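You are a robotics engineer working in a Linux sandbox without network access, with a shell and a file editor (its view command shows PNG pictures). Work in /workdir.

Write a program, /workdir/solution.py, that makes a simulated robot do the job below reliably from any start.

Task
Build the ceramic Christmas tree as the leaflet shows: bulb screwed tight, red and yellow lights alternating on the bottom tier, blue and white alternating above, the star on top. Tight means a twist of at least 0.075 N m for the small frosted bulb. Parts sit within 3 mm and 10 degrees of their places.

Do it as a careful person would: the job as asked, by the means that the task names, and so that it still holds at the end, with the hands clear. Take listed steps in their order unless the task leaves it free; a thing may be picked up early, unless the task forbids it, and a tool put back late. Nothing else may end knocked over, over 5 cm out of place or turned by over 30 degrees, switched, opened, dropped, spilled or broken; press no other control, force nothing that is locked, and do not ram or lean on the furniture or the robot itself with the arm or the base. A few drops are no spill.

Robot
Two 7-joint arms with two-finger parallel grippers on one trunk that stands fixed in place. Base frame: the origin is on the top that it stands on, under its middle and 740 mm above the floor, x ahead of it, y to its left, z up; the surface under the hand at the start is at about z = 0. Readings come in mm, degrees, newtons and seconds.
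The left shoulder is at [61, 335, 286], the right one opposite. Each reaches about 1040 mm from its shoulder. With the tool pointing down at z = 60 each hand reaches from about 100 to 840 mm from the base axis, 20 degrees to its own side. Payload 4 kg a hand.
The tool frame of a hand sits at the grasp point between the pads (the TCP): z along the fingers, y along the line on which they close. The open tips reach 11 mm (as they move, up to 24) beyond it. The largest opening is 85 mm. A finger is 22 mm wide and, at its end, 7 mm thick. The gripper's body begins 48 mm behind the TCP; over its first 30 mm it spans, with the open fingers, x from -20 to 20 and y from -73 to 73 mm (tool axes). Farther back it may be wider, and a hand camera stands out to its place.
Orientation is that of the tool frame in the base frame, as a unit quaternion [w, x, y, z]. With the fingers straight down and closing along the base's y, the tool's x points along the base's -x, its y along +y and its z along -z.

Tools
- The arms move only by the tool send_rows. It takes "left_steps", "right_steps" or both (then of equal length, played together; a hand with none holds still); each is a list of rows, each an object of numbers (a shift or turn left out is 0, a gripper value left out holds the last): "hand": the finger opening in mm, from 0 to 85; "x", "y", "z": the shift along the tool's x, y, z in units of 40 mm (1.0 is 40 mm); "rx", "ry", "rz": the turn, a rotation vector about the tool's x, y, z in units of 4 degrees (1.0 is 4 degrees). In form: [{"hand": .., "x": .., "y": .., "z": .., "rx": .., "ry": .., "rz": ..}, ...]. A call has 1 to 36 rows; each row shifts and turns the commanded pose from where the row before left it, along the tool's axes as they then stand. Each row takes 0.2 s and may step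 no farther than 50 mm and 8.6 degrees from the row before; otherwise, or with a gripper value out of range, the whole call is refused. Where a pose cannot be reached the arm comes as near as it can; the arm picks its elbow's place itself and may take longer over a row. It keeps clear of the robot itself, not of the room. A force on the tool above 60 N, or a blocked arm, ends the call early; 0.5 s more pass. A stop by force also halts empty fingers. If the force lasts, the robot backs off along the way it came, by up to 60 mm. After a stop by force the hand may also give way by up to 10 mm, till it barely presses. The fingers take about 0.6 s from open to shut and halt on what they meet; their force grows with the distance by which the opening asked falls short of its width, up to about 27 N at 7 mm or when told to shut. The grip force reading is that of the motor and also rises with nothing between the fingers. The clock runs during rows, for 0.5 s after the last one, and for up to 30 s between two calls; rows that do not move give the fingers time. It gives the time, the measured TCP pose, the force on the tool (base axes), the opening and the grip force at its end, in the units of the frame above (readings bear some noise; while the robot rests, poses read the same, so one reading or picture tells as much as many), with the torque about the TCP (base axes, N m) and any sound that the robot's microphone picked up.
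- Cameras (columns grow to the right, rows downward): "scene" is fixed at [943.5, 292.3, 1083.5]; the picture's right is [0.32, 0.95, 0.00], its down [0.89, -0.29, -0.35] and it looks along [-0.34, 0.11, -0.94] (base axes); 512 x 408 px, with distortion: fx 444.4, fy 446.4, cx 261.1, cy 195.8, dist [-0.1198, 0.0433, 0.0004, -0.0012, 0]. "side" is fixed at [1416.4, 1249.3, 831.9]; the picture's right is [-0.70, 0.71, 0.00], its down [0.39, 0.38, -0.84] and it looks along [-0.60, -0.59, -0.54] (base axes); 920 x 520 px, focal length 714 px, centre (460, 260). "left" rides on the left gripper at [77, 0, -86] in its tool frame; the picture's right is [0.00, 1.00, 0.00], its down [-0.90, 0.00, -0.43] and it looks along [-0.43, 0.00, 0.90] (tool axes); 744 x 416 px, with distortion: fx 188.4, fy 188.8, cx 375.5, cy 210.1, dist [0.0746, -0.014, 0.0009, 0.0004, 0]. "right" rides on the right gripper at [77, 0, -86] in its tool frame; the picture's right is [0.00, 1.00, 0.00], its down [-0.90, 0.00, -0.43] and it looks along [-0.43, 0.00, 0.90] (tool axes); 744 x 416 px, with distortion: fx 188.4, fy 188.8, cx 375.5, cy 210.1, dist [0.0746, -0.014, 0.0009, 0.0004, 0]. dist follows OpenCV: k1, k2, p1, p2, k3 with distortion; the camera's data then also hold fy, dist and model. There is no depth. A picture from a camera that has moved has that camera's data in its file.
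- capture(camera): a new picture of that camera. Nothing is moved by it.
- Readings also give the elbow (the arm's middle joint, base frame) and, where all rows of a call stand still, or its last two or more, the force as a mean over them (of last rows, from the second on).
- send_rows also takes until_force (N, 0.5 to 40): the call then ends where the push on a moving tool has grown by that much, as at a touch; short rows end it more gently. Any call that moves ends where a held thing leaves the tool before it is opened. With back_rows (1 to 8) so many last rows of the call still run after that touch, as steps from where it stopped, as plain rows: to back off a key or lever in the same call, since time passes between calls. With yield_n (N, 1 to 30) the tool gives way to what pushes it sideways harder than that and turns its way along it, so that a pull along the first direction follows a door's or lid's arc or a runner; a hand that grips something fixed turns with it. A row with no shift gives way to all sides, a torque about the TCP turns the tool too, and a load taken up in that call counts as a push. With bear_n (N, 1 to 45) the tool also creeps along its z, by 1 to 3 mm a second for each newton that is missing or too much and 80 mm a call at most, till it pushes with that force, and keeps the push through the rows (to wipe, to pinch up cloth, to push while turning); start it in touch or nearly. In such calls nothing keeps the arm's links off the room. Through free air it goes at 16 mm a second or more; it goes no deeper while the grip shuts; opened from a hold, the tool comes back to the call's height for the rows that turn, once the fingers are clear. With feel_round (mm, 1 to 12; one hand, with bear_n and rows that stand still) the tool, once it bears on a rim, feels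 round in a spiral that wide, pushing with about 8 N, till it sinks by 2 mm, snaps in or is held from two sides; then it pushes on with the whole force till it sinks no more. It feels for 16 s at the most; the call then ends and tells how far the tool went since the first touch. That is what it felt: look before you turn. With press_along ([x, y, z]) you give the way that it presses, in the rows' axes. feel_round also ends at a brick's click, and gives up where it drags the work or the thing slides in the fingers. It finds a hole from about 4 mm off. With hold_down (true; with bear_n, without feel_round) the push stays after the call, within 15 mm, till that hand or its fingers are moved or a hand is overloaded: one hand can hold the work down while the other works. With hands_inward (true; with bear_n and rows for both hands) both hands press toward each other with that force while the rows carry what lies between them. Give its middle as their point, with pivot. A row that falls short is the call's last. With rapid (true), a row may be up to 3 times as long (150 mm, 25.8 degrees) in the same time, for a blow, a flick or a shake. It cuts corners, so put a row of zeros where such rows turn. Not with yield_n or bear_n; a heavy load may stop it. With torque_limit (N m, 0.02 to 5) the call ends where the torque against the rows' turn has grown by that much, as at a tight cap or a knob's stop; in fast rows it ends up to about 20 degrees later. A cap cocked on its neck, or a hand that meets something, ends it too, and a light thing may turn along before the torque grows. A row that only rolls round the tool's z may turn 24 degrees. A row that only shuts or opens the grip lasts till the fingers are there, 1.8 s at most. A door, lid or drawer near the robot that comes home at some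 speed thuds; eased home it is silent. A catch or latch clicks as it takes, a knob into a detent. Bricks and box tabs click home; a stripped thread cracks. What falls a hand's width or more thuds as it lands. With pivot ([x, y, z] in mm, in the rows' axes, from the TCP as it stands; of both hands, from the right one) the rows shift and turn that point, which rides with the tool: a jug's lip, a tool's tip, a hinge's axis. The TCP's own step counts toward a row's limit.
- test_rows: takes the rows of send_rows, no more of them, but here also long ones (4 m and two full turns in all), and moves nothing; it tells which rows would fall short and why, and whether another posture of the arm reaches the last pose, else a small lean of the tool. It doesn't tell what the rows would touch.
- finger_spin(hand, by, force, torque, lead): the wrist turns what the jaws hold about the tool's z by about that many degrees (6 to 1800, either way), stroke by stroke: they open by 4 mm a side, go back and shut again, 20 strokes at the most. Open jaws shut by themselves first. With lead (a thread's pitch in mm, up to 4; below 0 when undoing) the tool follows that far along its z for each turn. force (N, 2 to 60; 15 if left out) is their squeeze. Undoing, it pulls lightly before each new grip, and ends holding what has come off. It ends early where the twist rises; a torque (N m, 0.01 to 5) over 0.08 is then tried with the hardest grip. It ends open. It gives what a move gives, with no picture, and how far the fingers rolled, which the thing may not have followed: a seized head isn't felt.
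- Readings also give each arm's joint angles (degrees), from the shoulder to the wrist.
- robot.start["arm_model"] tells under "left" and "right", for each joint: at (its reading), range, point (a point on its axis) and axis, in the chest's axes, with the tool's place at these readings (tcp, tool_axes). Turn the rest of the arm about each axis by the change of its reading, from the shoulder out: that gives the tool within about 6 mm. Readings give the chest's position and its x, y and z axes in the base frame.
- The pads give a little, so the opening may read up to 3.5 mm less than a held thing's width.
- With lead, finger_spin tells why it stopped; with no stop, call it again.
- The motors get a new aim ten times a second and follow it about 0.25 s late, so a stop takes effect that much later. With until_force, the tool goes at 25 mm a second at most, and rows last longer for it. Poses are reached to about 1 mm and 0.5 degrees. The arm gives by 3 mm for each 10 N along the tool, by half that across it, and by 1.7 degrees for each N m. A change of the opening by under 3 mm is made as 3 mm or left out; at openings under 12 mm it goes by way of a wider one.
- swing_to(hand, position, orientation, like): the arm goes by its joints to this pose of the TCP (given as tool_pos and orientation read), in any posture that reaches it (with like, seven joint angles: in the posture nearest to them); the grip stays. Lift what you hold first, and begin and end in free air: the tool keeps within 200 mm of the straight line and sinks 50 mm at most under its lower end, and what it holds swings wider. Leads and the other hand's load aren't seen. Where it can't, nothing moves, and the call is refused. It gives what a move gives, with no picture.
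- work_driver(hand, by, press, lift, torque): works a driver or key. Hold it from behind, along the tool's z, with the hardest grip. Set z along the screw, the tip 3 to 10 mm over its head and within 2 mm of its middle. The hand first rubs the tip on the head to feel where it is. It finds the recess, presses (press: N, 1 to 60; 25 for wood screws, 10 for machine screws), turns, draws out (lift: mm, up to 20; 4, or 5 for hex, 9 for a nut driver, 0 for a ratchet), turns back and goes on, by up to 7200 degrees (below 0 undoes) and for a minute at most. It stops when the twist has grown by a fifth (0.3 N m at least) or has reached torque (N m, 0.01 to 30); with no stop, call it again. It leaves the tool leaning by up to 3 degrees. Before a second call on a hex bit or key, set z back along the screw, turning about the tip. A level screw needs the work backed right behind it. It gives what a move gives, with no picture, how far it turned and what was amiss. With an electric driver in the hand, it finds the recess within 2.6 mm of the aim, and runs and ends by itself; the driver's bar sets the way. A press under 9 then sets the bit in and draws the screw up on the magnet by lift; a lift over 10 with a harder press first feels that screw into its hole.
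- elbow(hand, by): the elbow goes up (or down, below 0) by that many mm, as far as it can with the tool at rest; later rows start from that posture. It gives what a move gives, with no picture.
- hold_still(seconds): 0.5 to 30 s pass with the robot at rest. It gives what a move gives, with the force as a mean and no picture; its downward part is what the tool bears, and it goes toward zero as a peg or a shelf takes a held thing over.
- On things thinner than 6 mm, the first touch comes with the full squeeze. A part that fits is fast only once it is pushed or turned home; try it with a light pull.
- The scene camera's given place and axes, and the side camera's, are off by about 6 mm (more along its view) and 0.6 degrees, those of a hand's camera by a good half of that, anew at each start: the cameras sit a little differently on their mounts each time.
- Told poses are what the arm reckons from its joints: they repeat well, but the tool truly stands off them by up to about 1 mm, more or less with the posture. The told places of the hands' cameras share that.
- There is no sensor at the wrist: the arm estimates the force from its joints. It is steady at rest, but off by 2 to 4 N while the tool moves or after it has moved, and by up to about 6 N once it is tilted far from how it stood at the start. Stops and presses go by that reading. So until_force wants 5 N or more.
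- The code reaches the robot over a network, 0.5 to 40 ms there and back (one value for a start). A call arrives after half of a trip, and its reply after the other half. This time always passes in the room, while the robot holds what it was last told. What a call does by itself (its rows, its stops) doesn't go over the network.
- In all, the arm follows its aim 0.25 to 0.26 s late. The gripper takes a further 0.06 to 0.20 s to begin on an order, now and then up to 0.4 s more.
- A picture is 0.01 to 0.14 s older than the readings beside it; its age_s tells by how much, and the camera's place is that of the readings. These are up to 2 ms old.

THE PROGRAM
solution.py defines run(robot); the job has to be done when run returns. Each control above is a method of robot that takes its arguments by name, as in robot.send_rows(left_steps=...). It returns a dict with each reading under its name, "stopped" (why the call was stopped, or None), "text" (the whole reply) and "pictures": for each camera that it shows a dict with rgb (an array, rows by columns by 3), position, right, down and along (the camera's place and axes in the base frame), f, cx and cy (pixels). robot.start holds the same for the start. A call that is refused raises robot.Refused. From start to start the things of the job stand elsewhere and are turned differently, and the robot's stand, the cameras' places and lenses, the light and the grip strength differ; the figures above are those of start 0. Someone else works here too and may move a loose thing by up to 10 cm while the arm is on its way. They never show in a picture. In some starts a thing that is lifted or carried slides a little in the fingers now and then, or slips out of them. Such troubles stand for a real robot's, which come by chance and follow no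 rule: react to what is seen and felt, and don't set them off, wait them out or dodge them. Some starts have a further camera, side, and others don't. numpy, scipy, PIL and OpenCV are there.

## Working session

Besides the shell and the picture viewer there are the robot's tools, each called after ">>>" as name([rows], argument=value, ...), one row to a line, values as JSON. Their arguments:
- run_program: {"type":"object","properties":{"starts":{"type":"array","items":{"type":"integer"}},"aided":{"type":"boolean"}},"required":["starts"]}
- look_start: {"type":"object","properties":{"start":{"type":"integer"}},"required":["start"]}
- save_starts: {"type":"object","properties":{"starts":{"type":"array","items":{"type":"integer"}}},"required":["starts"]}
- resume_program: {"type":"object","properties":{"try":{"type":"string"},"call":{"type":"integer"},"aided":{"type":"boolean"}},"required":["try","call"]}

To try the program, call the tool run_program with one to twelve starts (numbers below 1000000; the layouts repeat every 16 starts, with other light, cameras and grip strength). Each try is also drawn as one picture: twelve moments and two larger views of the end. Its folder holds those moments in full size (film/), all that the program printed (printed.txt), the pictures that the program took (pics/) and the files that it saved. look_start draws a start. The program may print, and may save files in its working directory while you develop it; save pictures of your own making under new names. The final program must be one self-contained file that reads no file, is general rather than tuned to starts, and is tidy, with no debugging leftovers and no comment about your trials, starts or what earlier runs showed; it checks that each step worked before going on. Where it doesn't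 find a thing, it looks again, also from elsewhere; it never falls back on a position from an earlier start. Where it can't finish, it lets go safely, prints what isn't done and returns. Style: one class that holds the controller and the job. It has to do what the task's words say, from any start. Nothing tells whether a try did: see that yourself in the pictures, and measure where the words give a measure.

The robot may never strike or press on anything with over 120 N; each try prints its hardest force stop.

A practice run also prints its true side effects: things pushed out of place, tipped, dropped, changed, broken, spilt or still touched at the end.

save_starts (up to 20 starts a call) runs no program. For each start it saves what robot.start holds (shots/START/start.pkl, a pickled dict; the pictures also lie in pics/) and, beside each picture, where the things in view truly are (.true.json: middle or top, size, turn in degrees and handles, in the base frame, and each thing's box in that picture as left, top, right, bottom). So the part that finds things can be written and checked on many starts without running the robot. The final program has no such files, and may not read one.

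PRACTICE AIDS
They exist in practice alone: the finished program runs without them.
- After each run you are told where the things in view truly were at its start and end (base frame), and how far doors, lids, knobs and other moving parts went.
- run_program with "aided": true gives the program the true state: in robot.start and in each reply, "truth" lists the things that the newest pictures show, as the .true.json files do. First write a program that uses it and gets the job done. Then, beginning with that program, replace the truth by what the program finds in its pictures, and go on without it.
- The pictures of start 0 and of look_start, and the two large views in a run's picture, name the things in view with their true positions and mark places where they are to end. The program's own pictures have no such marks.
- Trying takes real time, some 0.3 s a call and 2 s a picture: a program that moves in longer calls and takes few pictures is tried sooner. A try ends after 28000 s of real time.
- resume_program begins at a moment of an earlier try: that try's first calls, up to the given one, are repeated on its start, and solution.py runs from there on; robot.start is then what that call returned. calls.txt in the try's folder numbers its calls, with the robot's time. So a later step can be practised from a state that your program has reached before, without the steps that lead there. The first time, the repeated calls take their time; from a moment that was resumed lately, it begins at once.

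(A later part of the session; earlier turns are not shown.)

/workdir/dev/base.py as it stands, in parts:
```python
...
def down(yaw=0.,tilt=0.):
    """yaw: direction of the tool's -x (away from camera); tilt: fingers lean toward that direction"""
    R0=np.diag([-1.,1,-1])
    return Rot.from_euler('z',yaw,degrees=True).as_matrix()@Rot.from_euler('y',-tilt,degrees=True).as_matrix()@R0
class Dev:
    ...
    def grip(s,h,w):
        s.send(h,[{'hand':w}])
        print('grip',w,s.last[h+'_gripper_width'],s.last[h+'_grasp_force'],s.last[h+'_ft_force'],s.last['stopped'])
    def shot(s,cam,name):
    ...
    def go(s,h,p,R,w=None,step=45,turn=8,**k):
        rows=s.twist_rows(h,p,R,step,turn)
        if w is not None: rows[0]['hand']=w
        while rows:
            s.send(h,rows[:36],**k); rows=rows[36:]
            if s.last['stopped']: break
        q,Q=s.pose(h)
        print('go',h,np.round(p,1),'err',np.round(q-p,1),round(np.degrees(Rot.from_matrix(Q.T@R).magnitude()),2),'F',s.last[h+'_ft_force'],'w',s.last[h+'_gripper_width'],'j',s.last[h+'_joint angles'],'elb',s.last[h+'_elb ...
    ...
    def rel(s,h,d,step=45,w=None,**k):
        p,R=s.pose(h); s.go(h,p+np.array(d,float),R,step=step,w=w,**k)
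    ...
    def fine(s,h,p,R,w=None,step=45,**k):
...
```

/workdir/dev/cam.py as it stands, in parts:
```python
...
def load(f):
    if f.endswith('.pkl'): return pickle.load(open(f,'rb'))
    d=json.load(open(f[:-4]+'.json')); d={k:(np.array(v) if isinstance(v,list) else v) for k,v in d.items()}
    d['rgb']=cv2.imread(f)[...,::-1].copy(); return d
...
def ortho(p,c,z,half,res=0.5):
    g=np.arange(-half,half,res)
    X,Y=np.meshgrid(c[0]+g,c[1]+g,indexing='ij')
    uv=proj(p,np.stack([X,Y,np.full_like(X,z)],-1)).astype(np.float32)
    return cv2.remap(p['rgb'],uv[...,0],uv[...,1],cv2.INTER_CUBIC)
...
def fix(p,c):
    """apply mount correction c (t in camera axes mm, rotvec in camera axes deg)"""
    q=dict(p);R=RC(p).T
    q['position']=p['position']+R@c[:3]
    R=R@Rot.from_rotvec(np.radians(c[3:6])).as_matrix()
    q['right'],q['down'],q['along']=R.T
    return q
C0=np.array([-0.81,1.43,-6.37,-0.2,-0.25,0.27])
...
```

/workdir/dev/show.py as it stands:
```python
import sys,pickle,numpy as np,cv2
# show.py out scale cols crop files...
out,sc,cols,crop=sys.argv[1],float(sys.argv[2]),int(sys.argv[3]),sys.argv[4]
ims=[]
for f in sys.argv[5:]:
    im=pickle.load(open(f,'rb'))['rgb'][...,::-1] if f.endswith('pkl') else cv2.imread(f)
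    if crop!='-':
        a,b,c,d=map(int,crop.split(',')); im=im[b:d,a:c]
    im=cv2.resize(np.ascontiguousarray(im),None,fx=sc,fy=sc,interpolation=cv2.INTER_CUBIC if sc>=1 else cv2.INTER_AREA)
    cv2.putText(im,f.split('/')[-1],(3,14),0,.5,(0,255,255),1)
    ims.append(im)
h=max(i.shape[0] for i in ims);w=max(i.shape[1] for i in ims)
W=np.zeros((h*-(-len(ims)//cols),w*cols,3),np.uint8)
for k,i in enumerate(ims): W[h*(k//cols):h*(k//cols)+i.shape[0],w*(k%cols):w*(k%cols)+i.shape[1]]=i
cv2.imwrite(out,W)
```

View /workdir/v/a.png

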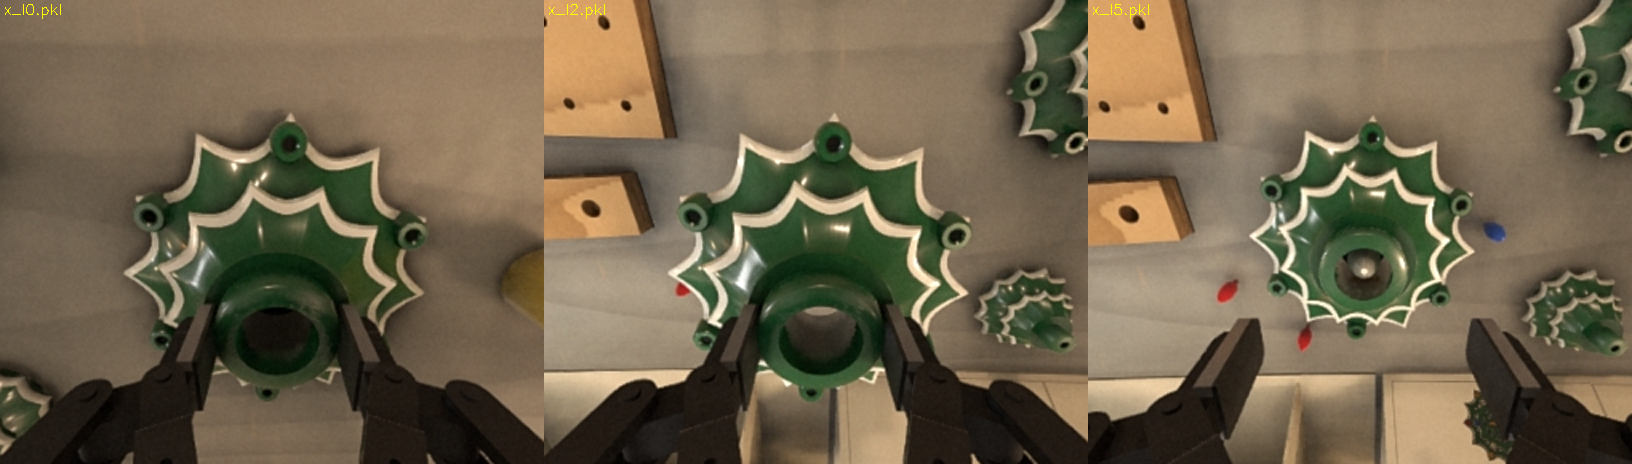

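```bash
cd /workdir && python3 - <<'EOF'
import sys; sys.path.insert(0,'dev')
from cam import *
p=fix(load('runs/009_start0/x_l5.pkl'),C0)
def hole(p,g,z,h,ch=1):
    im=ortho(p,g,z,h,0.2)[...,ch].astype(float)
    a=np.arange(-h,h,.2);r=np.hypot(*np.meshgrid(a,a))
    bg=np.median(im[(r>h*.8)&(r<h)]);lo=np.percentile(im[r<h*.4],30)
    w=np.clip((bg-(bg-lo)*.35-im)/((bg-lo)*.3),0,1)*(r<h*.85)
    return np.array([g[0]+(w.sum(1)@a)/w.sum(),g[1]+(w.sum(0)@a)/w.sum(),z])
Xs=[]
for j in range(6):
    a=np.radians(115+60*j);X=np.array([532.7+70.7*np.cos(a),461.5+70.7*np.sin(a),55.5])
    for it in range(5): X=hole(p,X[:2],X[2],5.2)
    Xs.append(X);print(X.round(1))
Xs=np.array(Xs);print(Xs.mean(0),np.linalg.norm((Xs-Xs.mean(0))[:,:2],axis=1).round(1))
EOF
cat > dev/e8.py <<'EOF'
def run(robot):
    d=Dev(robot);L='left'
    c=np.array([482,579,0.]);R=down(-180)
    d.go(L,c+[0,0,160],R,w=30);d.fine(L,c+[0,0,70],R);d.fine(L,c+[0,0,40],R,step=8);d.grip(L,0);d.rel(L,[0,0,90],step=20)
    H=np.array([602.8,455.3,54.])
    def st():
        T=robot.capture(camera='scene')['truth']
        print('   ',[(t['name'][:3],t['centre'],t['yaw'],t['tilt']) for t in T if 'large' in t['name'] or ('red' in t['name'] and t['centre'][2]>30)])
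    for k,off in enumerate([(0,0),(0,1),(0,-1),(1,0),(-1,0),(0,1.7),(0,-1.7),(1.7,0),(-1.7,0),(0,2.5),(2.5,0),(-2.5,0),(3.5,0)]):
        P=H+np.r_[off,40]
        print('==',off)
        d.fine(L,P+[0,0,12],R,step=20);d.fine(L,P+[0,0,3],R,step=3); d.shot(L,f'h{k}a')
        d.fine(L,P+[0,0,-12],R,step=1,until_force=6); d.shot(L,f'h{k}b'); st()
        d.rel(L,[0,0,22],step=4)
EOF
cat dev/base.py dev/e8.py > solution.py
```

```text
[503.2 525.   55.5]
[462.3 466.6  55.5]
[492.5 402.7  55.5]
[563.2 396.6  55.5]
[603.9 455.   55.5]
[573.5 518.9  55.5]
[533.08731019 460.8162453   55.5       ] [70.8 71.1 70.9 70.9 71.  70.8]
```

>>> resume_program(try="009_start0", call=79, aided=true)

```text
start 0: the program ran to its end; ended at 344 s after 96 calls; force stops 0; side effects: ct low light2 is still touched; picture: runs/010_start0/film.png
truly, at the start (base frame, mm): white tree base middle [532.0, 460.0, 23.0], turned 81.0 degrees; large tree tier middle [551.0, 87.0, 31.0], turned 116.0 degrees; red peg light middle [431.0, 517.0, 18.0], turned -16.0 degrees; yellow peg light middle [615.0, 845.0, 18.0], turned -97.0 degrees; red peg light middle [482.0, 579.0, 18.0], turned -79.0 degrees; yellow peg light middle [711.0, 495.0, 18.0], turned 82.0 degrees; red peg light middle [466.0, 783.0, 18.0], turned 57.0 degrees; yellow peg light middle [690.0, 461.0, 18.0], turned 4.0 degrees; medium tree tier middle [648.0, 283.0, 29.0], turned 106.0 degrees; blue peg light middle [534.0, 358.0, 18.0], turned 169.0 degrees; white peg light middle [473.0, 746.0, 18.0], turned 178.0 degrees; blue peg light middle [713.0, 837.0, 18.0], turned -55.0 degrees; white peg light middle [692.0, 649.0, 18.0], turned 158.0 degrees; blue peg light middle [741.0, 545.0,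 18.0], turned -157.0 degrees; white peg light middle [741.0, 454.0, 18.0], turned -99.0 degrees; pointed tree top middle [455.0, 273.0, 31.0], turned 47.0 degrees
truly, at the end (base frame, mm): white tree base middle [532.0, 461.0, 23.0], turned 33.0 degrees; large tree tier middle [532.0, 461.0, 63.0], turned 115.0 degrees; red peg light middle [431.0, 517.0, 18.0], turned -16.0 degrees; yellow peg light middle [615.0, 845.0, 18.0], turned -97.0 degrees; red peg light middle [608.0, 456.0, 92.0], turned -74.0 degrees; yellow peg light middle [711.0, 495.0, 18.0], turned 82.0 degrees; red peg light middle [466.0, 783.0, 18.0], turned 57.0 degrees; yellow peg light middle [690.0, 461.0, 18.0], turned 4.0 degrees; medium tree tier middle [645.0, 274.0, 29.0], turned 107.0 degrees; blue peg light middle [534.0, 358.0, 18.0], turned 169.0 degrees; white peg light middle [473.0, 746.0, 18.0], turned 178.0 degrees; blue peg light middle [713.0, 837.0, 18.0], turned -55.0 degrees; white peg light middle [692.0, 649.0, 18.0], turned 158.0 degrees; blue peg light middle [741.0, 545.0, 18.0], turned -157.0 degrees; white peg light middle [741.0, 454.0, 18.0], turned -99.0 degrees; pointed tree top middle [455.0, 273.0, 31.0], turned 47.0 degrees
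ar along as the tool got t 320.4
    [('lar', [533.0, 461.0, 63.0], 115.0, 0), ('red', [604.0, 458.0, 71.0], -75.0, 0)]
go left [602.9 457.7 115.9] err [-0.2 -0.2  0.1] 0.11 F [0.7, 1.3, -1.9] w 12.0 j [-13.8, 43.5, -0.6, 78.4, 0.4, 57.9, 13.3] elb 591.1 None t 322.2
== (2.5, 0)
fine [605.3 455.3 106. ] err [ 0.4 -0.2 -0.7] 0.34 F [-1.1, 3.0, -0.6] M [-0.45, -0.21, -0.13] w 12.0 None t 323.5
fine [605.3 455.3  97. ] err [ 0.2 -0.1  0.4] 0.43 F [0.2, 0.6, 1.4] M [-0.14, 0.04, -0.1] w 12.0 None t 325.2
fine [605.3 455.3  82. ] err [-1.   0.2 10.6] 0.38 F [-0.2, 1.8, 0.9] M [-0.22, 0.27, -0.12] w 12.0 stopped in row 10 (left hand): the force on the tool changed by as much as was asked; the commanded pose now lies on the row's line, as far along as the tool got t 327.8
    [('lar', [533.0, 461.0, 63.0], 115.0, 0), ('red', [605.0, 456.0, 70.0], -74.0, 0)]
go left [604.3 455.5 114.6] err [ 0.6 -0.3  0. ] 0.11 F [2.6, 2.8, -2.4] w 12.0 j [-13.2, 43.9, -0.3, 77.7, 0.4, 58.4, 12.4] elb 589.0 None t 329.6
== (-2.5, 0)
fine [600.3 455.3 106. ] err [0.1 0.2 0.2] 0.26 F [0.9, 0.8, -1.7] M [-0.15, 0.19, -0.21] w 12.0 None t 330.9
fine [600.3 455.3  97. ] err [ 0.4 -0.3  0. ] 0.26 F [-0.1, 1.1, -1.0] M [-0.12, -0.04, -0.1] w 12.0 None t 332.8
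fine [600.3 455.3  82. ] err [ 1.  -0.7 10.4] 0.43 F [-0.1, 3.3, 1.2] M [-0.64, -0.11, -0.1] w 12.0 stopped in row 9 (left hand): the force on the tool changed by as much as was asked; the commanded pose now lies on the row's line, as far along as the tool got t 335.2
    [('lar', [532.0, 461.0, 63.0], 115.0, 0), ('red', [602.0, 455.0, 69.0], -74.0, 0)]
go left [601.3 454.6 114.4] err [-0.8  0.3  0.4] 0.16 F [-1.5, 1.2, -2.5] w 12.0 j [-13.7, 43.2, -0.7, 79.1, 0.2, 57.5, 13.0] elb 591.9 None t 337.0
== (3.5, 0)
fine [606.3 455.3 106. ] err [-0.4  0.6 -0.2] 0.28 F [-0.5, 1.5, -0.2] M [-0.18, -0.07, -0.03] w 12.0 None t 338.3
fine [606.3 455.3  97. ] err [ 0.1 -0.5  0.5] 0.38 F [-1.4, 3.1, -0.3] M [-0.37, -0.14, -0.21] w 12.0 None t 340.0
fine [606.3 455.3  82. ] err [ 1.8  0.3 11.9] 0.58 F [-0.4, 2.6, 4.3] M [-0.35, 0.05, -0.22] w 12.0 stopped in row 10 (left hand): the force on the tool changed by as much as was asked; the commanded pose now lies on the row's line, as far along as the tool got t 342.6
    [('lar', [532.0, 461.0, 63.0], 115.0, 0), ('red', [608.0, 456.0, 71.0], -74.0, 1)]
go left [608.1 455.6 115.9] err [-1.1 -0.7 -0.9] 0.2 F [-0.4, 1.5, -2.2] w 12.0 j [-13.1, 43.8, -0.4, 77.8, 0.5, 57.9, 12.6] elb 588.9 None t 344.4
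```

```bash
cd /workdir && R=$(ls -d runs/*/ | tail -1); python3 dev/show.py v/a.png 3 7 335,185,420,275 $R/x_h{0,1,2,3,4,5,6}a.pkl $R/x_h{0,1,2,3,4,5,6}b.pkl $R/x_h{7,8,9,10,11,12,12}a.pkl $R/x_h{7,8,9,10,11,12}b.pkl; grep -A4 == $R/printed.txt | awk 'NR%6!=2 && NR%6!=0' | sed -E 's/M \[[^]]*\]//; s/\(left hand.*got//' | cut -c1-130
```

```text
== (0, 0)
fine [602.8 455.3  97. ] err [0.8 0.2 0.2] 0.28 F [-0.3, 1.9, -0.3]  w 12.4 None t 242.4
fine [602.8 455.3  82. ] err [-0.9 -0.3  1. ] 0.26 F [0.9, 3.3, 0.5]  w 12.4 None t 246.7
    [('lar', [532.0, 462.0, 63.0], 115.0, 0), ('red', [602.0, 456.0, 60.0], -78.0, 0)]
== (0, 1)
fine [602.8 456.3  97. ] err [ 0.  -0.3  0. ] 0.54 F [1.4, 2.3, -0.3]  w 12.4 None t 251.5
fine [602.8 456.3  82. ] err [-0.2 -0.2  0.8] 0.26 F [0.0, 3.4, 3.5]  w 12.4 None t 255.9
    [('lar', [532.0, 462.0, 63.0], 116.0, 0), ('red', [603.0, 457.0, 60.0], -78.0, 0)]
== (0, -1)
fine [602.8 454.3  97. ] err [-0.3 -0.2 -0.3] 0.34 F [1.5, 1.6, 0.6]  w 12.4 None t 260.9
fine [602.8 454.3  82. ] err [-0.2 -0.3  0.9] 0.43 F [-0.1, 0.6, 3.3]  w 12.4 None t 265.0
    [('lar', [532.0, 461.0, 63.0], 115.0, 0), ('red', [603.0, 455.0, 60.0], -78.0, 0)]
== (1, 0)
fine [603.8 455.3  97. ] err [ 0.1  0.1 -0.4] 0.47 F [1.0, 1.7, 0.7]  w 12.4 None t 270.0
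fine [603.8 455.3  82. ] err [0.5 0.3 0.7] 0.2 F [0.9, 2.3, 4.1]  w 12.4 None t 274.2
    [('lar', [533.0, 461.0, 63.0], 116.0, 0), ('red', [604.0, 456.0, 60.0], -77.0, 0)]
== (-1, 0)
fine [601.8 455.3  97. ] err [-0.4 -0.1 -0.6] 0.28 F [0.6, 3.0, -0.1]  w 12.4 None t 279.0
fine [601.8 455.3  82. ] err [ 0.  -0.6  1. ] 0.36 F [-0.3, 2.4, 3.5]  w 12.4 None t 283.1
    [('lar', [531.0, 461.0, 63.0], 115.0, 0), ('red', [602.0, 455.0, 60.0], -77.0, 0)]
== (0, 1.7)
fine [602.8 457.   97. ] err [ 0.   0.  -0.2] 0.36 F [1.3, 1.2, -0.2]  w 12.4 None t 287.9
fine [602.8 457.   82. ] err [ 0.8  0.4 11.9] 0.28 F [1.8, 2.8, 1.5]  w 12.4 stopped in row 8  t 290.0
    [('lar', [531.0, 461.0, 63.0], 115.0, 0), ('red', [604.0, 458.0, 71.0], -77.0, 0)]
== (0, -1.7)
fine [602.8 453.6  97. ] err [ 0.3 -0.1  0.4] 0.58 F [0.9, 1.7, -0.2]  w 12.4 None t 295.0
fine [602.8 453.6  82. ] err [ 0.7 -0.2  1.1] 0.28 F [-0.2, 1.1, 1.6]  w 12.4 stopped in row 17  t 299.0
    [('lar', [533.0, 461.0, 63.0], 114.0, 0), ('red', [604.0, 454.0, 60.0], -77.0, 0)]
== (1.7, 0)
fine [604.5 455.3  97. ] err [-0.6 -0.4  0.7] 0.38 F [0.1, 2.3, -0.8]  w 12.0 None t 303.8
fine [604.5 455.3  82. ] err [-0.6 -0.7 10.1] 0.2 F [0.4, 1.0, 0.1]  w 12.0 stopped in row 10  t 306.3
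    [('lar', [533.0, 461.0, 63.0], 115.0, 0), ('red', [604.0, 455.0, 69.0], -75.0, 0)]
== (-1.7, 0)
fine [601.1 455.3  97. ] err [-0.6  0.2  0. ] 0.2 F [0.5, 2.5, 0.2]  w 12.0 None t 311.1
fine [601.1 455.3  82. ] err [-0.9  0.  11.9] 0.2 F [-1.2, 2.3, 0.5]  w 12.0 stopped in row 9  t 313.4
    [('lar', [533.0, 461.0, 63.0], 115.0, 0), ('red', [601.0, 456.0, 71.0], -75.0, 0)]
== (0, 2.5)
fine [602.8 457.8  97. ] err [ 0.8 -0.5 -0.1] 0.28 F [0.2, 1.4, -0.1]  w 12.0 None t 318.2
fine [602.8 457.8  82. ] err [ 0.1 -0.1 11.9] 0.28 F [0.8, 0.5, 1.2]  w 12.0 stopped in row 8  t 320.4
    [('lar', [533.0, 461.0, 63.0], 115.0, 0), ('red', [604.0, 458.0, 71.0], -75.0, 0)]
== (2.5, 0)
fine [605.3 455.3  97. ] err [ 0.2 -0.1  0.4] 0.43 F [0.2, 0.6, 1.4]  w 12.0 None t 325.2
fine [605.3 455.3  82. ] err [-1.   0.2 10.6] 0.38 F [-0.2, 1.8, 0.9]  w 12.0 stopped in row 10  t 327.8
    [('lar', [533.0, 461.0, 63.0], 115.0, 0), ('red', [605.0, 456.0, 70.0], -74.0, 0)]
== (-2.5, 0)
fine [600.3 455.3  97. ] err [ 0.4 -0.3  0. ] 0.26 F [-0.1, 1.1, -1.0]  w 12.0 None t 332.8
fine [600.3 455.3  82. ] err [ 1.  -0.7 10.4] 0.43 F [-0.1, 3.3, 1.2]  w 12.0 stopped in row 9  t 335.2
    [('lar', [532.0, 461.0, 63.0], 115.0, 0), ('red', [602.0, 455.0, 69.0], -74.0, 0)]
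== (3.5, 0)
fine [606.3 455.3  97. ] err [ 0.1 -0.5  0.5] 0.38 F [-1.4, 3.1, -0.3]  w 12.0 None t 340.0
fine [606.3 455.3  82. ] err [ 1.8  0.3 11.9] 0.58 F [-0.4, 2.6, 4.3]  w 12.0 stopped in row 10  t 342.6
    [('lar', [532.0, 461.0, 63.0], 115.0, 0), ('red', [608.0, 456.0, 71.0], -74.0, 1)]
```

View /workdir/v/a.png

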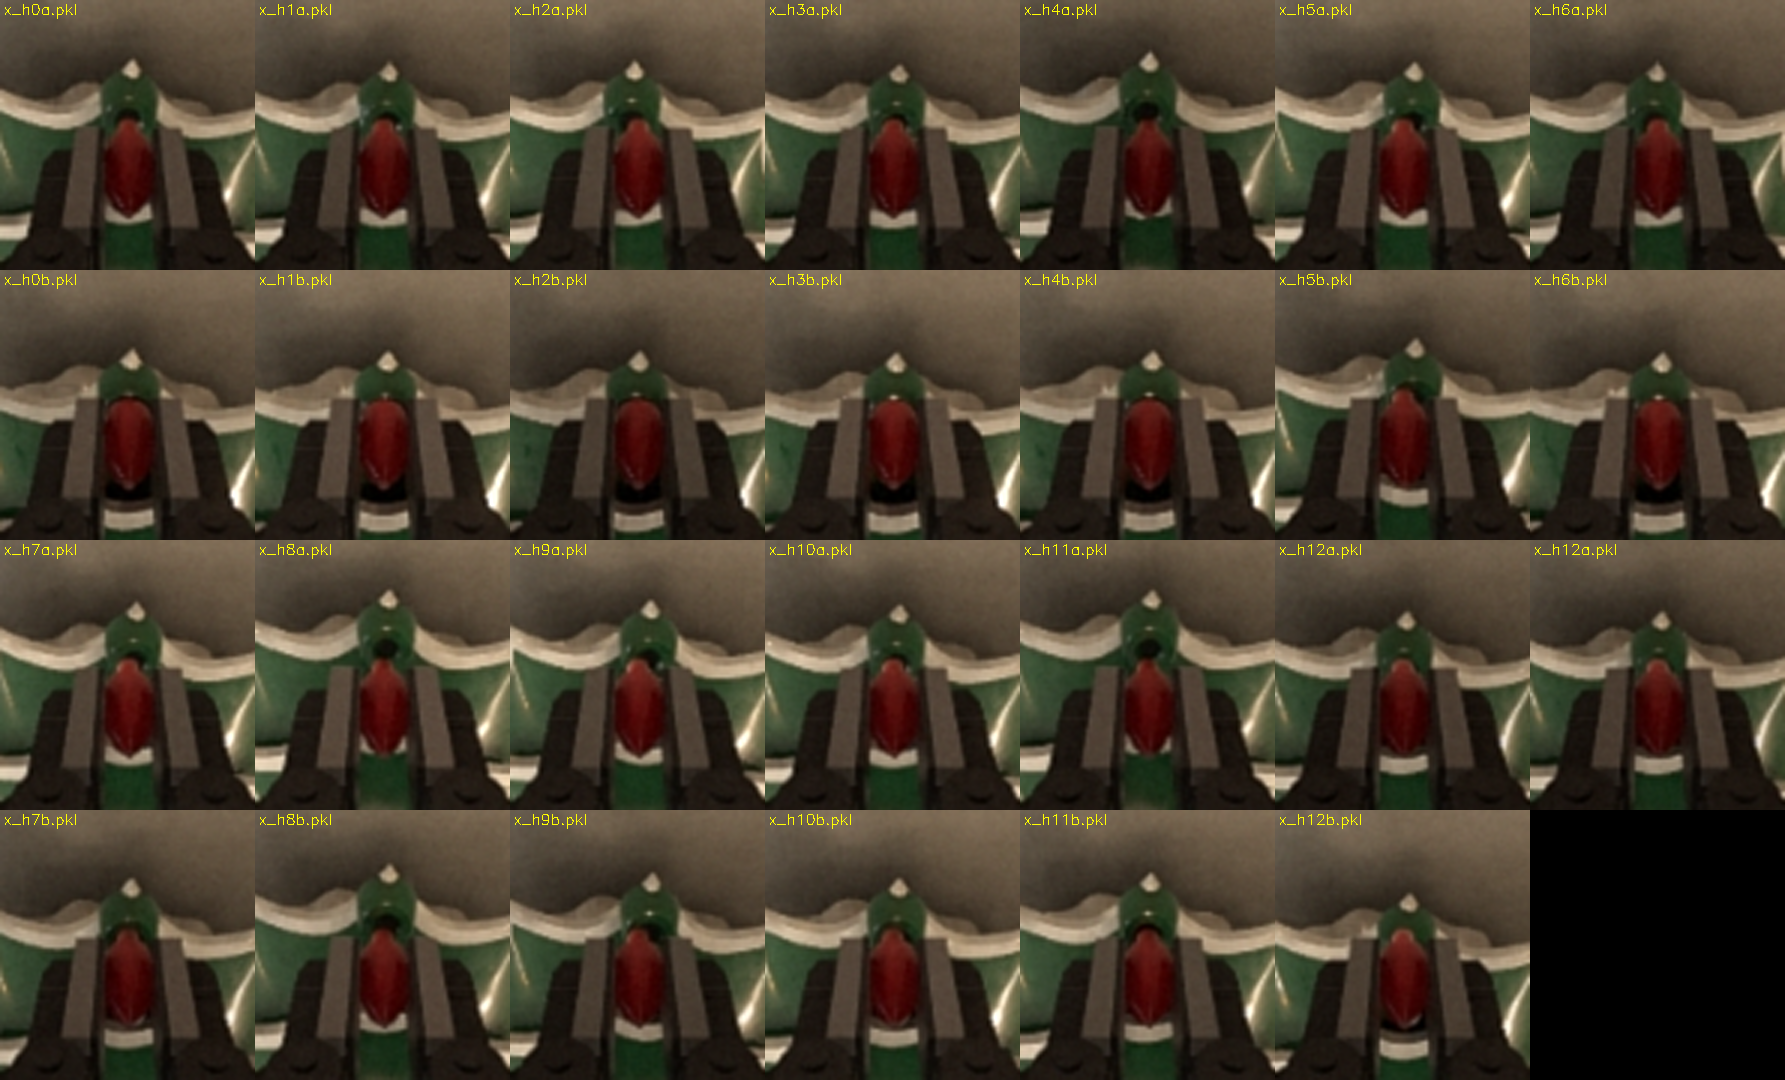

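```bash
cd /workdir; ls; ls dev runs shots/0 shots/0/pics; cat dev/base.py; cat dev/cam.py
```

```text
dev
pics
runs
shots
solution.py
start0
v
dev:
ba1.py
base.py
cam.py
e1.py
e2.py
e3.py
e4.py
e5.py
e6.py
e7.py
e8.py
show.py

runs:
002_start14
003_start0
004_start0
005_start0
006_start0
007_start0
008_start0
009_start0
010_start0

shots/0:
pics
start.pkl

shots/0/pics:
000_left.json
000_left.png
000_left.true.json
000_right.json
000_right.png
000_right.true.json
000_scene.json
000_scene.png
000_scene.true.json
000_side.json
000_side.png
000_side.true.json
import numpy as np, cv2, pickle, time, os
from scipy.spatial.transform import Rotation as Rot
Z=np.array([0,0,1.])
def down(yaw=0.,tilt=0.):
    """yaw: direction of the tool's -x (away from camera); tilt: fingers lean toward that direction"""
    R0=np.diag([-1.,1,-1])
    return Rot.from_euler('z',yaw,degrees=True).as_matrix()@Rot.from_euler('y',-tilt,degrees=True).as_matrix()@R0
class Dev:
    def __init__(s,robot):
        s.r=robot; s.last=robot.start; s.n=0; s.log=[]
    def pose(s,h):
        q=s.last[h+'_orientation']
        return np.array(s.last[h+'_tool_pos'],float),Rot.from_quat([q[1],q[2],q[3],q[0]]).as_matrix()
    def rows(s,h,p,R,step=40,turn=7,start=None):
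        p0,R0=start or s.pose(h)
        p=np.array(p,float)
        rv=Rot.from_matrix(R0.T@R).as_rotvec()
        n=int(max(1,np.ceil(np.linalg.norm(p-p0)/step),np.ceil(np.degrees(np.linalg.norm(rv))/turn)))
        out=[]
        for i in range(n):
            Ri=R0@Rot.from_rotvec(rv*i/n).as_matrix()
            d=Ri.T@(p-p0)/n/40; t=np.degrees(rv)/n/4
            out.append(dict(x=float(d[0]),y=float(d[1]),z=float(d[2]),rx=float(t[0]),ry=float(t[1]),rz=float(t[2])))
        return out
    def send(s,h,rows,**k):
        t=time.time()
        s.last=s.r.send_rows(**{h+'_steps':rows},**k)
        return s.last
    def move(s,h,p,R,step=40,turn=7,w=None,**k):
        rows=s.rows(h,p,R,step,turn)
        if w is not None: rows[0]['hand']=w
        while rows:
            s.send(h,rows[:36],**k); rows=rows[36:]
            if s.last['stopped']: break
        q,Q=s.pose(h)
        print('move',h,np.round(p,1),'err',np.round(q-p,1),round(np.degrees(Rot.from_matrix(Q.T@R).magnitude()),2),'F',s.last[h+'_ft_force'],'M',s.last[h+'_moment'],'w',s.last[h+'_gripper_width'],'j',s.last[h+'_joint angles'],s.last['stopped'],'t',s.last['t'])
    def grip(s,h,w):
        s.send(h,[{'hand':w}])
        print('grip',w,s.last[h+'_gripper_width'],s.last[h+'_grasp_force'],s.last[h+'_ft_force'],s.last['stopped'])
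    def shot(s,cam,name):
        r=s.r.capture(camera=cam)
        pic=r['pictures'][cam]
        d={k:v for k,v in pic.items()}
        for h in('left','right'):
            for k in('_tool_pos','_orientation','_gripper_width'):
                d[h+k]=s.last[h+k]
        d['truth']=r.get('truth')
        pickle.dump(d,open(f'x_{name}.pkl','wb'))
        return r
    # ---- kinematics
    def fk(s,h,q):
        m=s.r.start['arm_model'][h]
        R=np.eye(3);t=np.array(s.r.start['chest position'],float);pts=[];axs=[]
        for a,p,d in zip(np.array(m['axis']),np.array(m['point']),np.radians(np.array(q)-m['at'])):
            pts.append(R@p+t);axs.append(R@a)
            Q=Rot.from_rotvec(a*d).as_matrix(); t=t+R@(p-Q@p); R=R@Q
        return R@np.array(m['tcp'])+t,R@np.array(m['tool_axes']).T,np.array(pts),np.array(axs)
    def twist_rows(s,h,p,R,step=45,turn=8):
        p0,R0=s.pose(h); p=np.array(p,float)
        c=np.cross(R0[:,2],R[:,2]); sw=c/max(np.linalg.norm(c),1e-9)*np.arctan2(np.linalg.norm(c),R0[:,2]@R[:,2])
        M=(Rot.from_rotvec(sw).as_matrix()@R0).T@R
        tw=np.degrees(np.arctan2(M[1,0],M[0,0]))
        sh=np.array([61,335 if h=='left' else -335])
        az=lambda p,R:np.degrees(np.arctan2(*((p-309*R[:,2])[:2]-sh)[::-1]))
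        j7=s.last[h+'_joint angles'][6]*(1 if h=='left' else -1)
        tw=min((tw-360,tw,tw+360),key=lambda t:abs(j7+t+az(p,R)-az(p0,R0)))
        n=int(max(1,np.ceil(np.linalg.norm(p-p0)/step),np.ceil((abs(tw)+np.degrees(np.linalg.norm(sw)))/turn)))
        Rs=[Rot.from_rotvec(sw*i/n).as_matrix()@R0@Rot.from_euler('z',tw*i/n,degrees=True).as_matrix() for i in range(n+1)]
        out=[]
        for i in range(n):
            d=Rs[i].T@(p-p0)/n/40;t=np.degrees(Rot.from_matrix(Rs[i].T@Rs[i+1]).as_rotvec())/4
            out.append(dict(x=float(d[0]),y=float(d[1]),z=float(d[2]),rx=float(t[0]),ry=float(t[1]),rz=float(t[2])))
        return out
    def go(s,h,p,R,w=None,step=45,turn=8,**k):
        rows=s.twist_rows(h,p,R,step,turn)
        if w is not None: rows[0]['hand']=w
        while rows:
            s.send(h,rows[:36],**k); rows=rows[36:]
            if s.last['stopped']: break
        q,Q=s.pose(h)
        print('go',h,np.round(p,1),'err',np.round(q-p,1),round(np.degrees(Rot.from_matrix(Q.T@R).magnitude()),2),'F',s.last[h+'_ft_force'],'w',s.last[h+'_gripper_width'],'j',s.last[h+'_joint angles'],'elb',s.last[h+'_elbow'][2],s.last['stopped'],'t',s.last['t'])
    def view(s,h,target,yaw,tilt,dist,name,off=20):
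        """camera at dist from the target, target seen `off` degrees from the tool's z"""
        R=down(yaw,tilt); a=np.radians(off)
        p=np.array(target,float)-R@(np.array([77,0,-86])+dist*np.array([-np.sin(a),0,np.cos(a)]))
        s.go(h,p,R); s.send(h,[{}]); s.shot(h,name)
    def rel(s,h,d,step=45,w=None,**k):
        p,R=s.pose(h); s.go(h,p+np.array(d,float),R,step=step,w=w,**k)
    def weigh(s,h):
        s.last=s.r.hold_still(seconds=1); print('weigh',s.last[h+'_ft_force'],s.last[h+'_moment'],s.last[h+'_gripper_width'])
    def tr(s,name):
        print([(t['name'],t['centre'],t['yaw'],t['tilt']) for t in s.r.capture(camera='scene')['truth'] if name in t['name']])
    def fine(s,h,p,R,w=None,step=45,**k):
        rows=s.twist_rows(h,p,R,step,8)
        if w is not None: rows[0]['hand']=w
        rows=rows+[{},{},{}]
        while rows:
            s.send(h,rows[:36],**k); rows=rows[36:]
            if s.last['stopped']: break
        q,Q=s.pose(h)
        print('fine',np.round(p,1),'err',np.round(q-p,1),round(np.degrees(Rot.from_matrix(Q.T@R).magnitude()),2),'F',s.last[h+'_ft_force'],'M',s.last[h+'_moment'],'w',s.last[h+'_gripper_width'],s.last['stopped'],'t',s.last['t'])
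    def say(s):
        print([l for l in s.last['text'].split('\n') if not l.startswith(('right_','chest','left_elbow'))])
import numpy as np, cv2, pickle, json
def load(f):
    if f.endswith('.pkl'): return pickle.load(open(f,'rb'))
    d=json.load(open(f[:-4]+'.json')); d={k:(np.array(v) if isinstance(v,list) else v) for k,v in d.items()}
    d['rgb']=cv2.imread(f)[...,::-1].copy(); return d
def KD(p): return np.array([[p['f'],0,p['cx']],[0,p.get('fy',p['f']),p['cy']],[0,0,1.]]),np.array(p.get('dist',np.zeros(5)),float)
def RC(p): return np.array([p['right'],p['down'],p['along']])
def proj(p,P):
    P=np.asarray(P,float); c=(P.reshape(-1,3)-p['position'])@RC(p).T
    K,D=KD(p)
    uv=cv2.projectPoints(c,np.zeros(3),np.zeros(3),K,D)[0]
    return uv.reshape(P.shape[:-1]+(2,))
def ray(p,uv):
    uv=np.asarray(uv,float);K,D=KD(p)
    n=cv2.undistortPointsIter(uv.reshape(-1,1,2),K,D,None,None,(3,50,1e-9)).reshape(-1,2)
    d=np.c_[n,np.ones(len(n))]@RC(p); d/=np.linalg.norm(d,axis=1)[:,None]
    return d.reshape(uv.shape[:-1]+(3,))
def onz(p,uv,z):
    d=ray(p,uv); return p['position']+d*((z-p['position'][2])/d[...,2])[...,None]
def tri(obs):
    A=np.zeros((3,3));b=np.zeros(3)
    for p,uv in obs:
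        d=ray(p,uv);M=np.eye(3)-np.outer(d,d);A+=M;b+=M@p['position']
    X=np.linalg.solve(A,b)
    return X.round(1),[np.round(proj(p,X)-uv,1) for p,uv in obs]
def ortho(p,c,z,half,res=0.5):
    g=np.arange(-half,half,res)
    X,Y=np.meshgrid(c[0]+g,c[1]+g,indexing='ij')
    uv=proj(p,np.stack([X,Y,np.full_like(X,z)],-1)).astype(np.float32)
    return cv2.remap(p['rgb'],uv[...,0],uv[...,1],cv2.INTER_CUBIC)
from scipy.spatial.transform import Rotation as Rot
def fix(p,c):
    """apply mount correction c (t in camera axes mm, rotvec in camera axes deg)"""
    q=dict(p);R=RC(p).T
    q['position']=p['position']+R@c[:3]
    R=R@Rot.from_rotvec(np.radians(c[3:6])).as_matrix()
    q['right'],q['down'],q['along']=R.T
    return q
C0=np.array([-0.81,1.43,-6.37,-0.2,-0.25,0.27])
def plane(p,o,u,v,hu,hv,res):
    """picture resampled on the plane through o with axes u (right) and v (up); 10 mm grid ticks"""
    a=np.arange(-hu,hu,res);b=np.arange(hv,-hv,-res)
    P=np.array(o,float)+a[None,:,None]*np.array(u,float)+b[:,None,None]*np.array(v,float)
    uv=proj(p,P).astype(np.float32)
    im=cv2.remap(p['rgb'],uv[...,0],uv[...,1],cv2.INTER_CUBIC)[...,::-1]
    return (255*(im/255.)**.7).astype(np.uint8)
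def grid(im,hu,hv,res,step=10):
    im=im.copy()
    for a in np.arange(-(hu//step)*step,hu,step):
        for b in np.arange(-(hv//step)*step,hv,step):
            cv2.circle(im,(int(round((a+hu)/res)),int(round((hv-b)/res))),2 if a==0 or b==0 else 1,(0,255,255) if a==0 or b==0 else (255,0,255),-1)
    return im
```

```bash
cd /workdir; cat dev/ba1.py; cat dev/show.py; cat dev/e8.py; ls runs/004_start0 | head -80
```

```text
import sys; sys.path.insert(0,'dev')
from cam import *
from scipy.optimize import least_squares
np.set_printoptions(suppress=True,precision=2,linewidth=200)
P=[load(f'runs/004_start0/x_cal{k}.pkl') for k in range(12)]
G=[(440+.7*r,530+.7*c) for r in(255,314) for c in(86,137,188,239,289,340)]+[(440+.7*157,530+.7*150)]
obs=[]
for k,p in enumerate(P):
    for j,g in enumerate(G):
        h=9 if j<12 else 14
        im=ortho(p,g,20,h,0.25)[...,0].astype(float)
        bg=np.median(np.r_[im[0],im[-1],im[:,0],im[:,-1]]); 
        if min(im[0].min(),im[-1].min(),im[:,0].min(),im[:,-1].min())<.7*bg or bg<100: continue
        w=np.clip((bg*.75-im)/(bg*.25),0,1)
        if w.sum()<100: continue
        a=np.arange(-h,h,.25)
        c=np.array([g[0]+(w.sum(1)@a)/w.sum(),g[1]+(w.sum(0)@a)/w.sum(),20])
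        obs.append((k,j,proj(p,c),2*np.sqrt(w.sum()/np.pi)*.25))
print(len(obs),'dia',np.median([o[3] for o in obs if o[1]<12]),np.median([o[3] for o in obs if o[1]==12]))
def res(x,perview):
    X=x[6:6+39].reshape(13,3);r=[]
    Q=[fix(p,x[:6]) for p in P]
    if perview:
        D=x[45:].reshape(12,6)
        for q,d in zip(Q,D):
            q['position']=q['position']+d[:3];R=Rot.from_rotvec(np.radians(d[3:])).as_matrix()
            for a in('right','down','along'):q[a]=R@q[a]
        r=list((D*[.3,.3,.3,1,1,1]).ravel()*.5)
    return np.r_[np.concatenate([proj(Q[k],X[j])-uv for k,j,uv,_ in obs]),r]
for pv in(0,1):
    x0=np.r_[np.zeros(6),np.c_[G,np.full(13,20)].ravel(),np.zeros(72*pv)]
    s=least_squares(res,x0,args=(pv,))
    print(s.x[:6],np.sqrt(np.mean(s.fun[:2*len(obs)]**2)))
    print(s.x[6:45].reshape(13,3).T)
    if pv: print(s.x[45:].reshape(12,6))
for p in P:
    q=p['left_orientation'];R=Rot.from_quat(q[1:]+q[:1]).as_matrix()
    print((p['position']-p['left_tool_pos']-R@[76.8,0,-86.4]))
import sys,pickle,numpy as np,cv2
# show.py out scale cols crop files...
out,sc,cols,crop=sys.argv[1],float(sys.argv[2]),int(sys.argv[3]),sys.argv[4]
ims=[]
for f in sys.argv[5:]:
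    im=pickle.load(open(f,'rb'))['rgb'][...,::-1] if f.endswith('pkl') else cv2.imread(f)
    if crop!='-':
        a,b,c,d=map(int,crop.split(',')); im=im[b:d,a:c]
    im=cv2.resize(np.ascontiguousarray(im),None,fx=sc,fy=sc,interpolation=cv2.INTER_CUBIC if sc>=1 else cv2.INTER_AREA)
    cv2.putText(im,f.split('/')[-1],(3,14),0,.5,(0,255,255),1)
    ims.append(im)
h=max(i.shape[0] for i in ims);w=max(i.shape[1] for i in ims)
W=np.zeros((h*-(-len(ims)//cols),w*cols,3),np.uint8)
for k,i in enumerate(ims): W[h*(k//cols):h*(k//cols)+i.shape[0],w*(k%cols):w*(k%cols)+i.shape[1]]=i
cv2.imwrite(out,W)
def run(robot):
    d=Dev(robot);L='left'
    c=np.array([482,579,0.]);R=down(-180)
    d.go(L,c+[0,0,160],R,w=30);d.fine(L,c+[0,0,70],R);d.fine(L,c+[0,0,40],R,step=8);d.grip(L,0);d.rel(L,[0,0,90],step=20)
    H=np.array([602.8,455.3,54.])
    def st():
        T=robot.capture(camera='scene')['truth']
        print('   ',[(t['name'][:3],t['centre'],t['yaw'],t['tilt']) for t in T if 'large' in t['name'] or ('red' in t['name'] and t['centre'][2]>30)])
    for k,off in enumerate([(0,0),(0,1),(0,-1),(1,0),(-1,0),(0,1.7),(0,-1.7),(1.7,0),(-1.7,0),(0,2.5),(2.5,0),(-2.5,0),(3.5,0)]):
        P=H+np.r_[off,40]
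        print('==',off)
        d.fine(L,P+[0,0,12],R,step=20);d.fine(L,P+[0,0,3],R,step=3); d.shot(L,f'h{k}a')
        d.fine(L,P+[0,0,-12],R,step=1,until_force=6); d.shot(L,f'h{k}b'); st()
        d.rel(L,[0,0,22],step=4)
calls.txt
film
film.png
pics
printed.txt
solution.py
x_base0.pkl
x_base1.pkl
x_base2.pkl
x_base3.pkl
x_cal0.pkl
x_cal1.pkl
x_cal10.pkl
x_cal11.pkl
x_cal2.pkl
x_cal3.pkl
x_cal4.pkl
x_cal5.pkl
x_cal6.pkl
x_cal7.pkl
x_cal8.pkl
x_cal9.pkl
x_large0.pkl
x_large1.pkl
x_large2.pkl
x_large3.pkl
x_leaf0.pkl
x_leaf1.pkl
x_leaf2.pkl
x_leaf3.pkl
x_leaf4.pkl
x_leaf5.pkl
x_med0.pkl
x_med1.pkl
x_med2.pkl
x_med3.pkl
x_top0.pkl
x_top1.pkl
x_top2.pkl
x_top3.pkl
```

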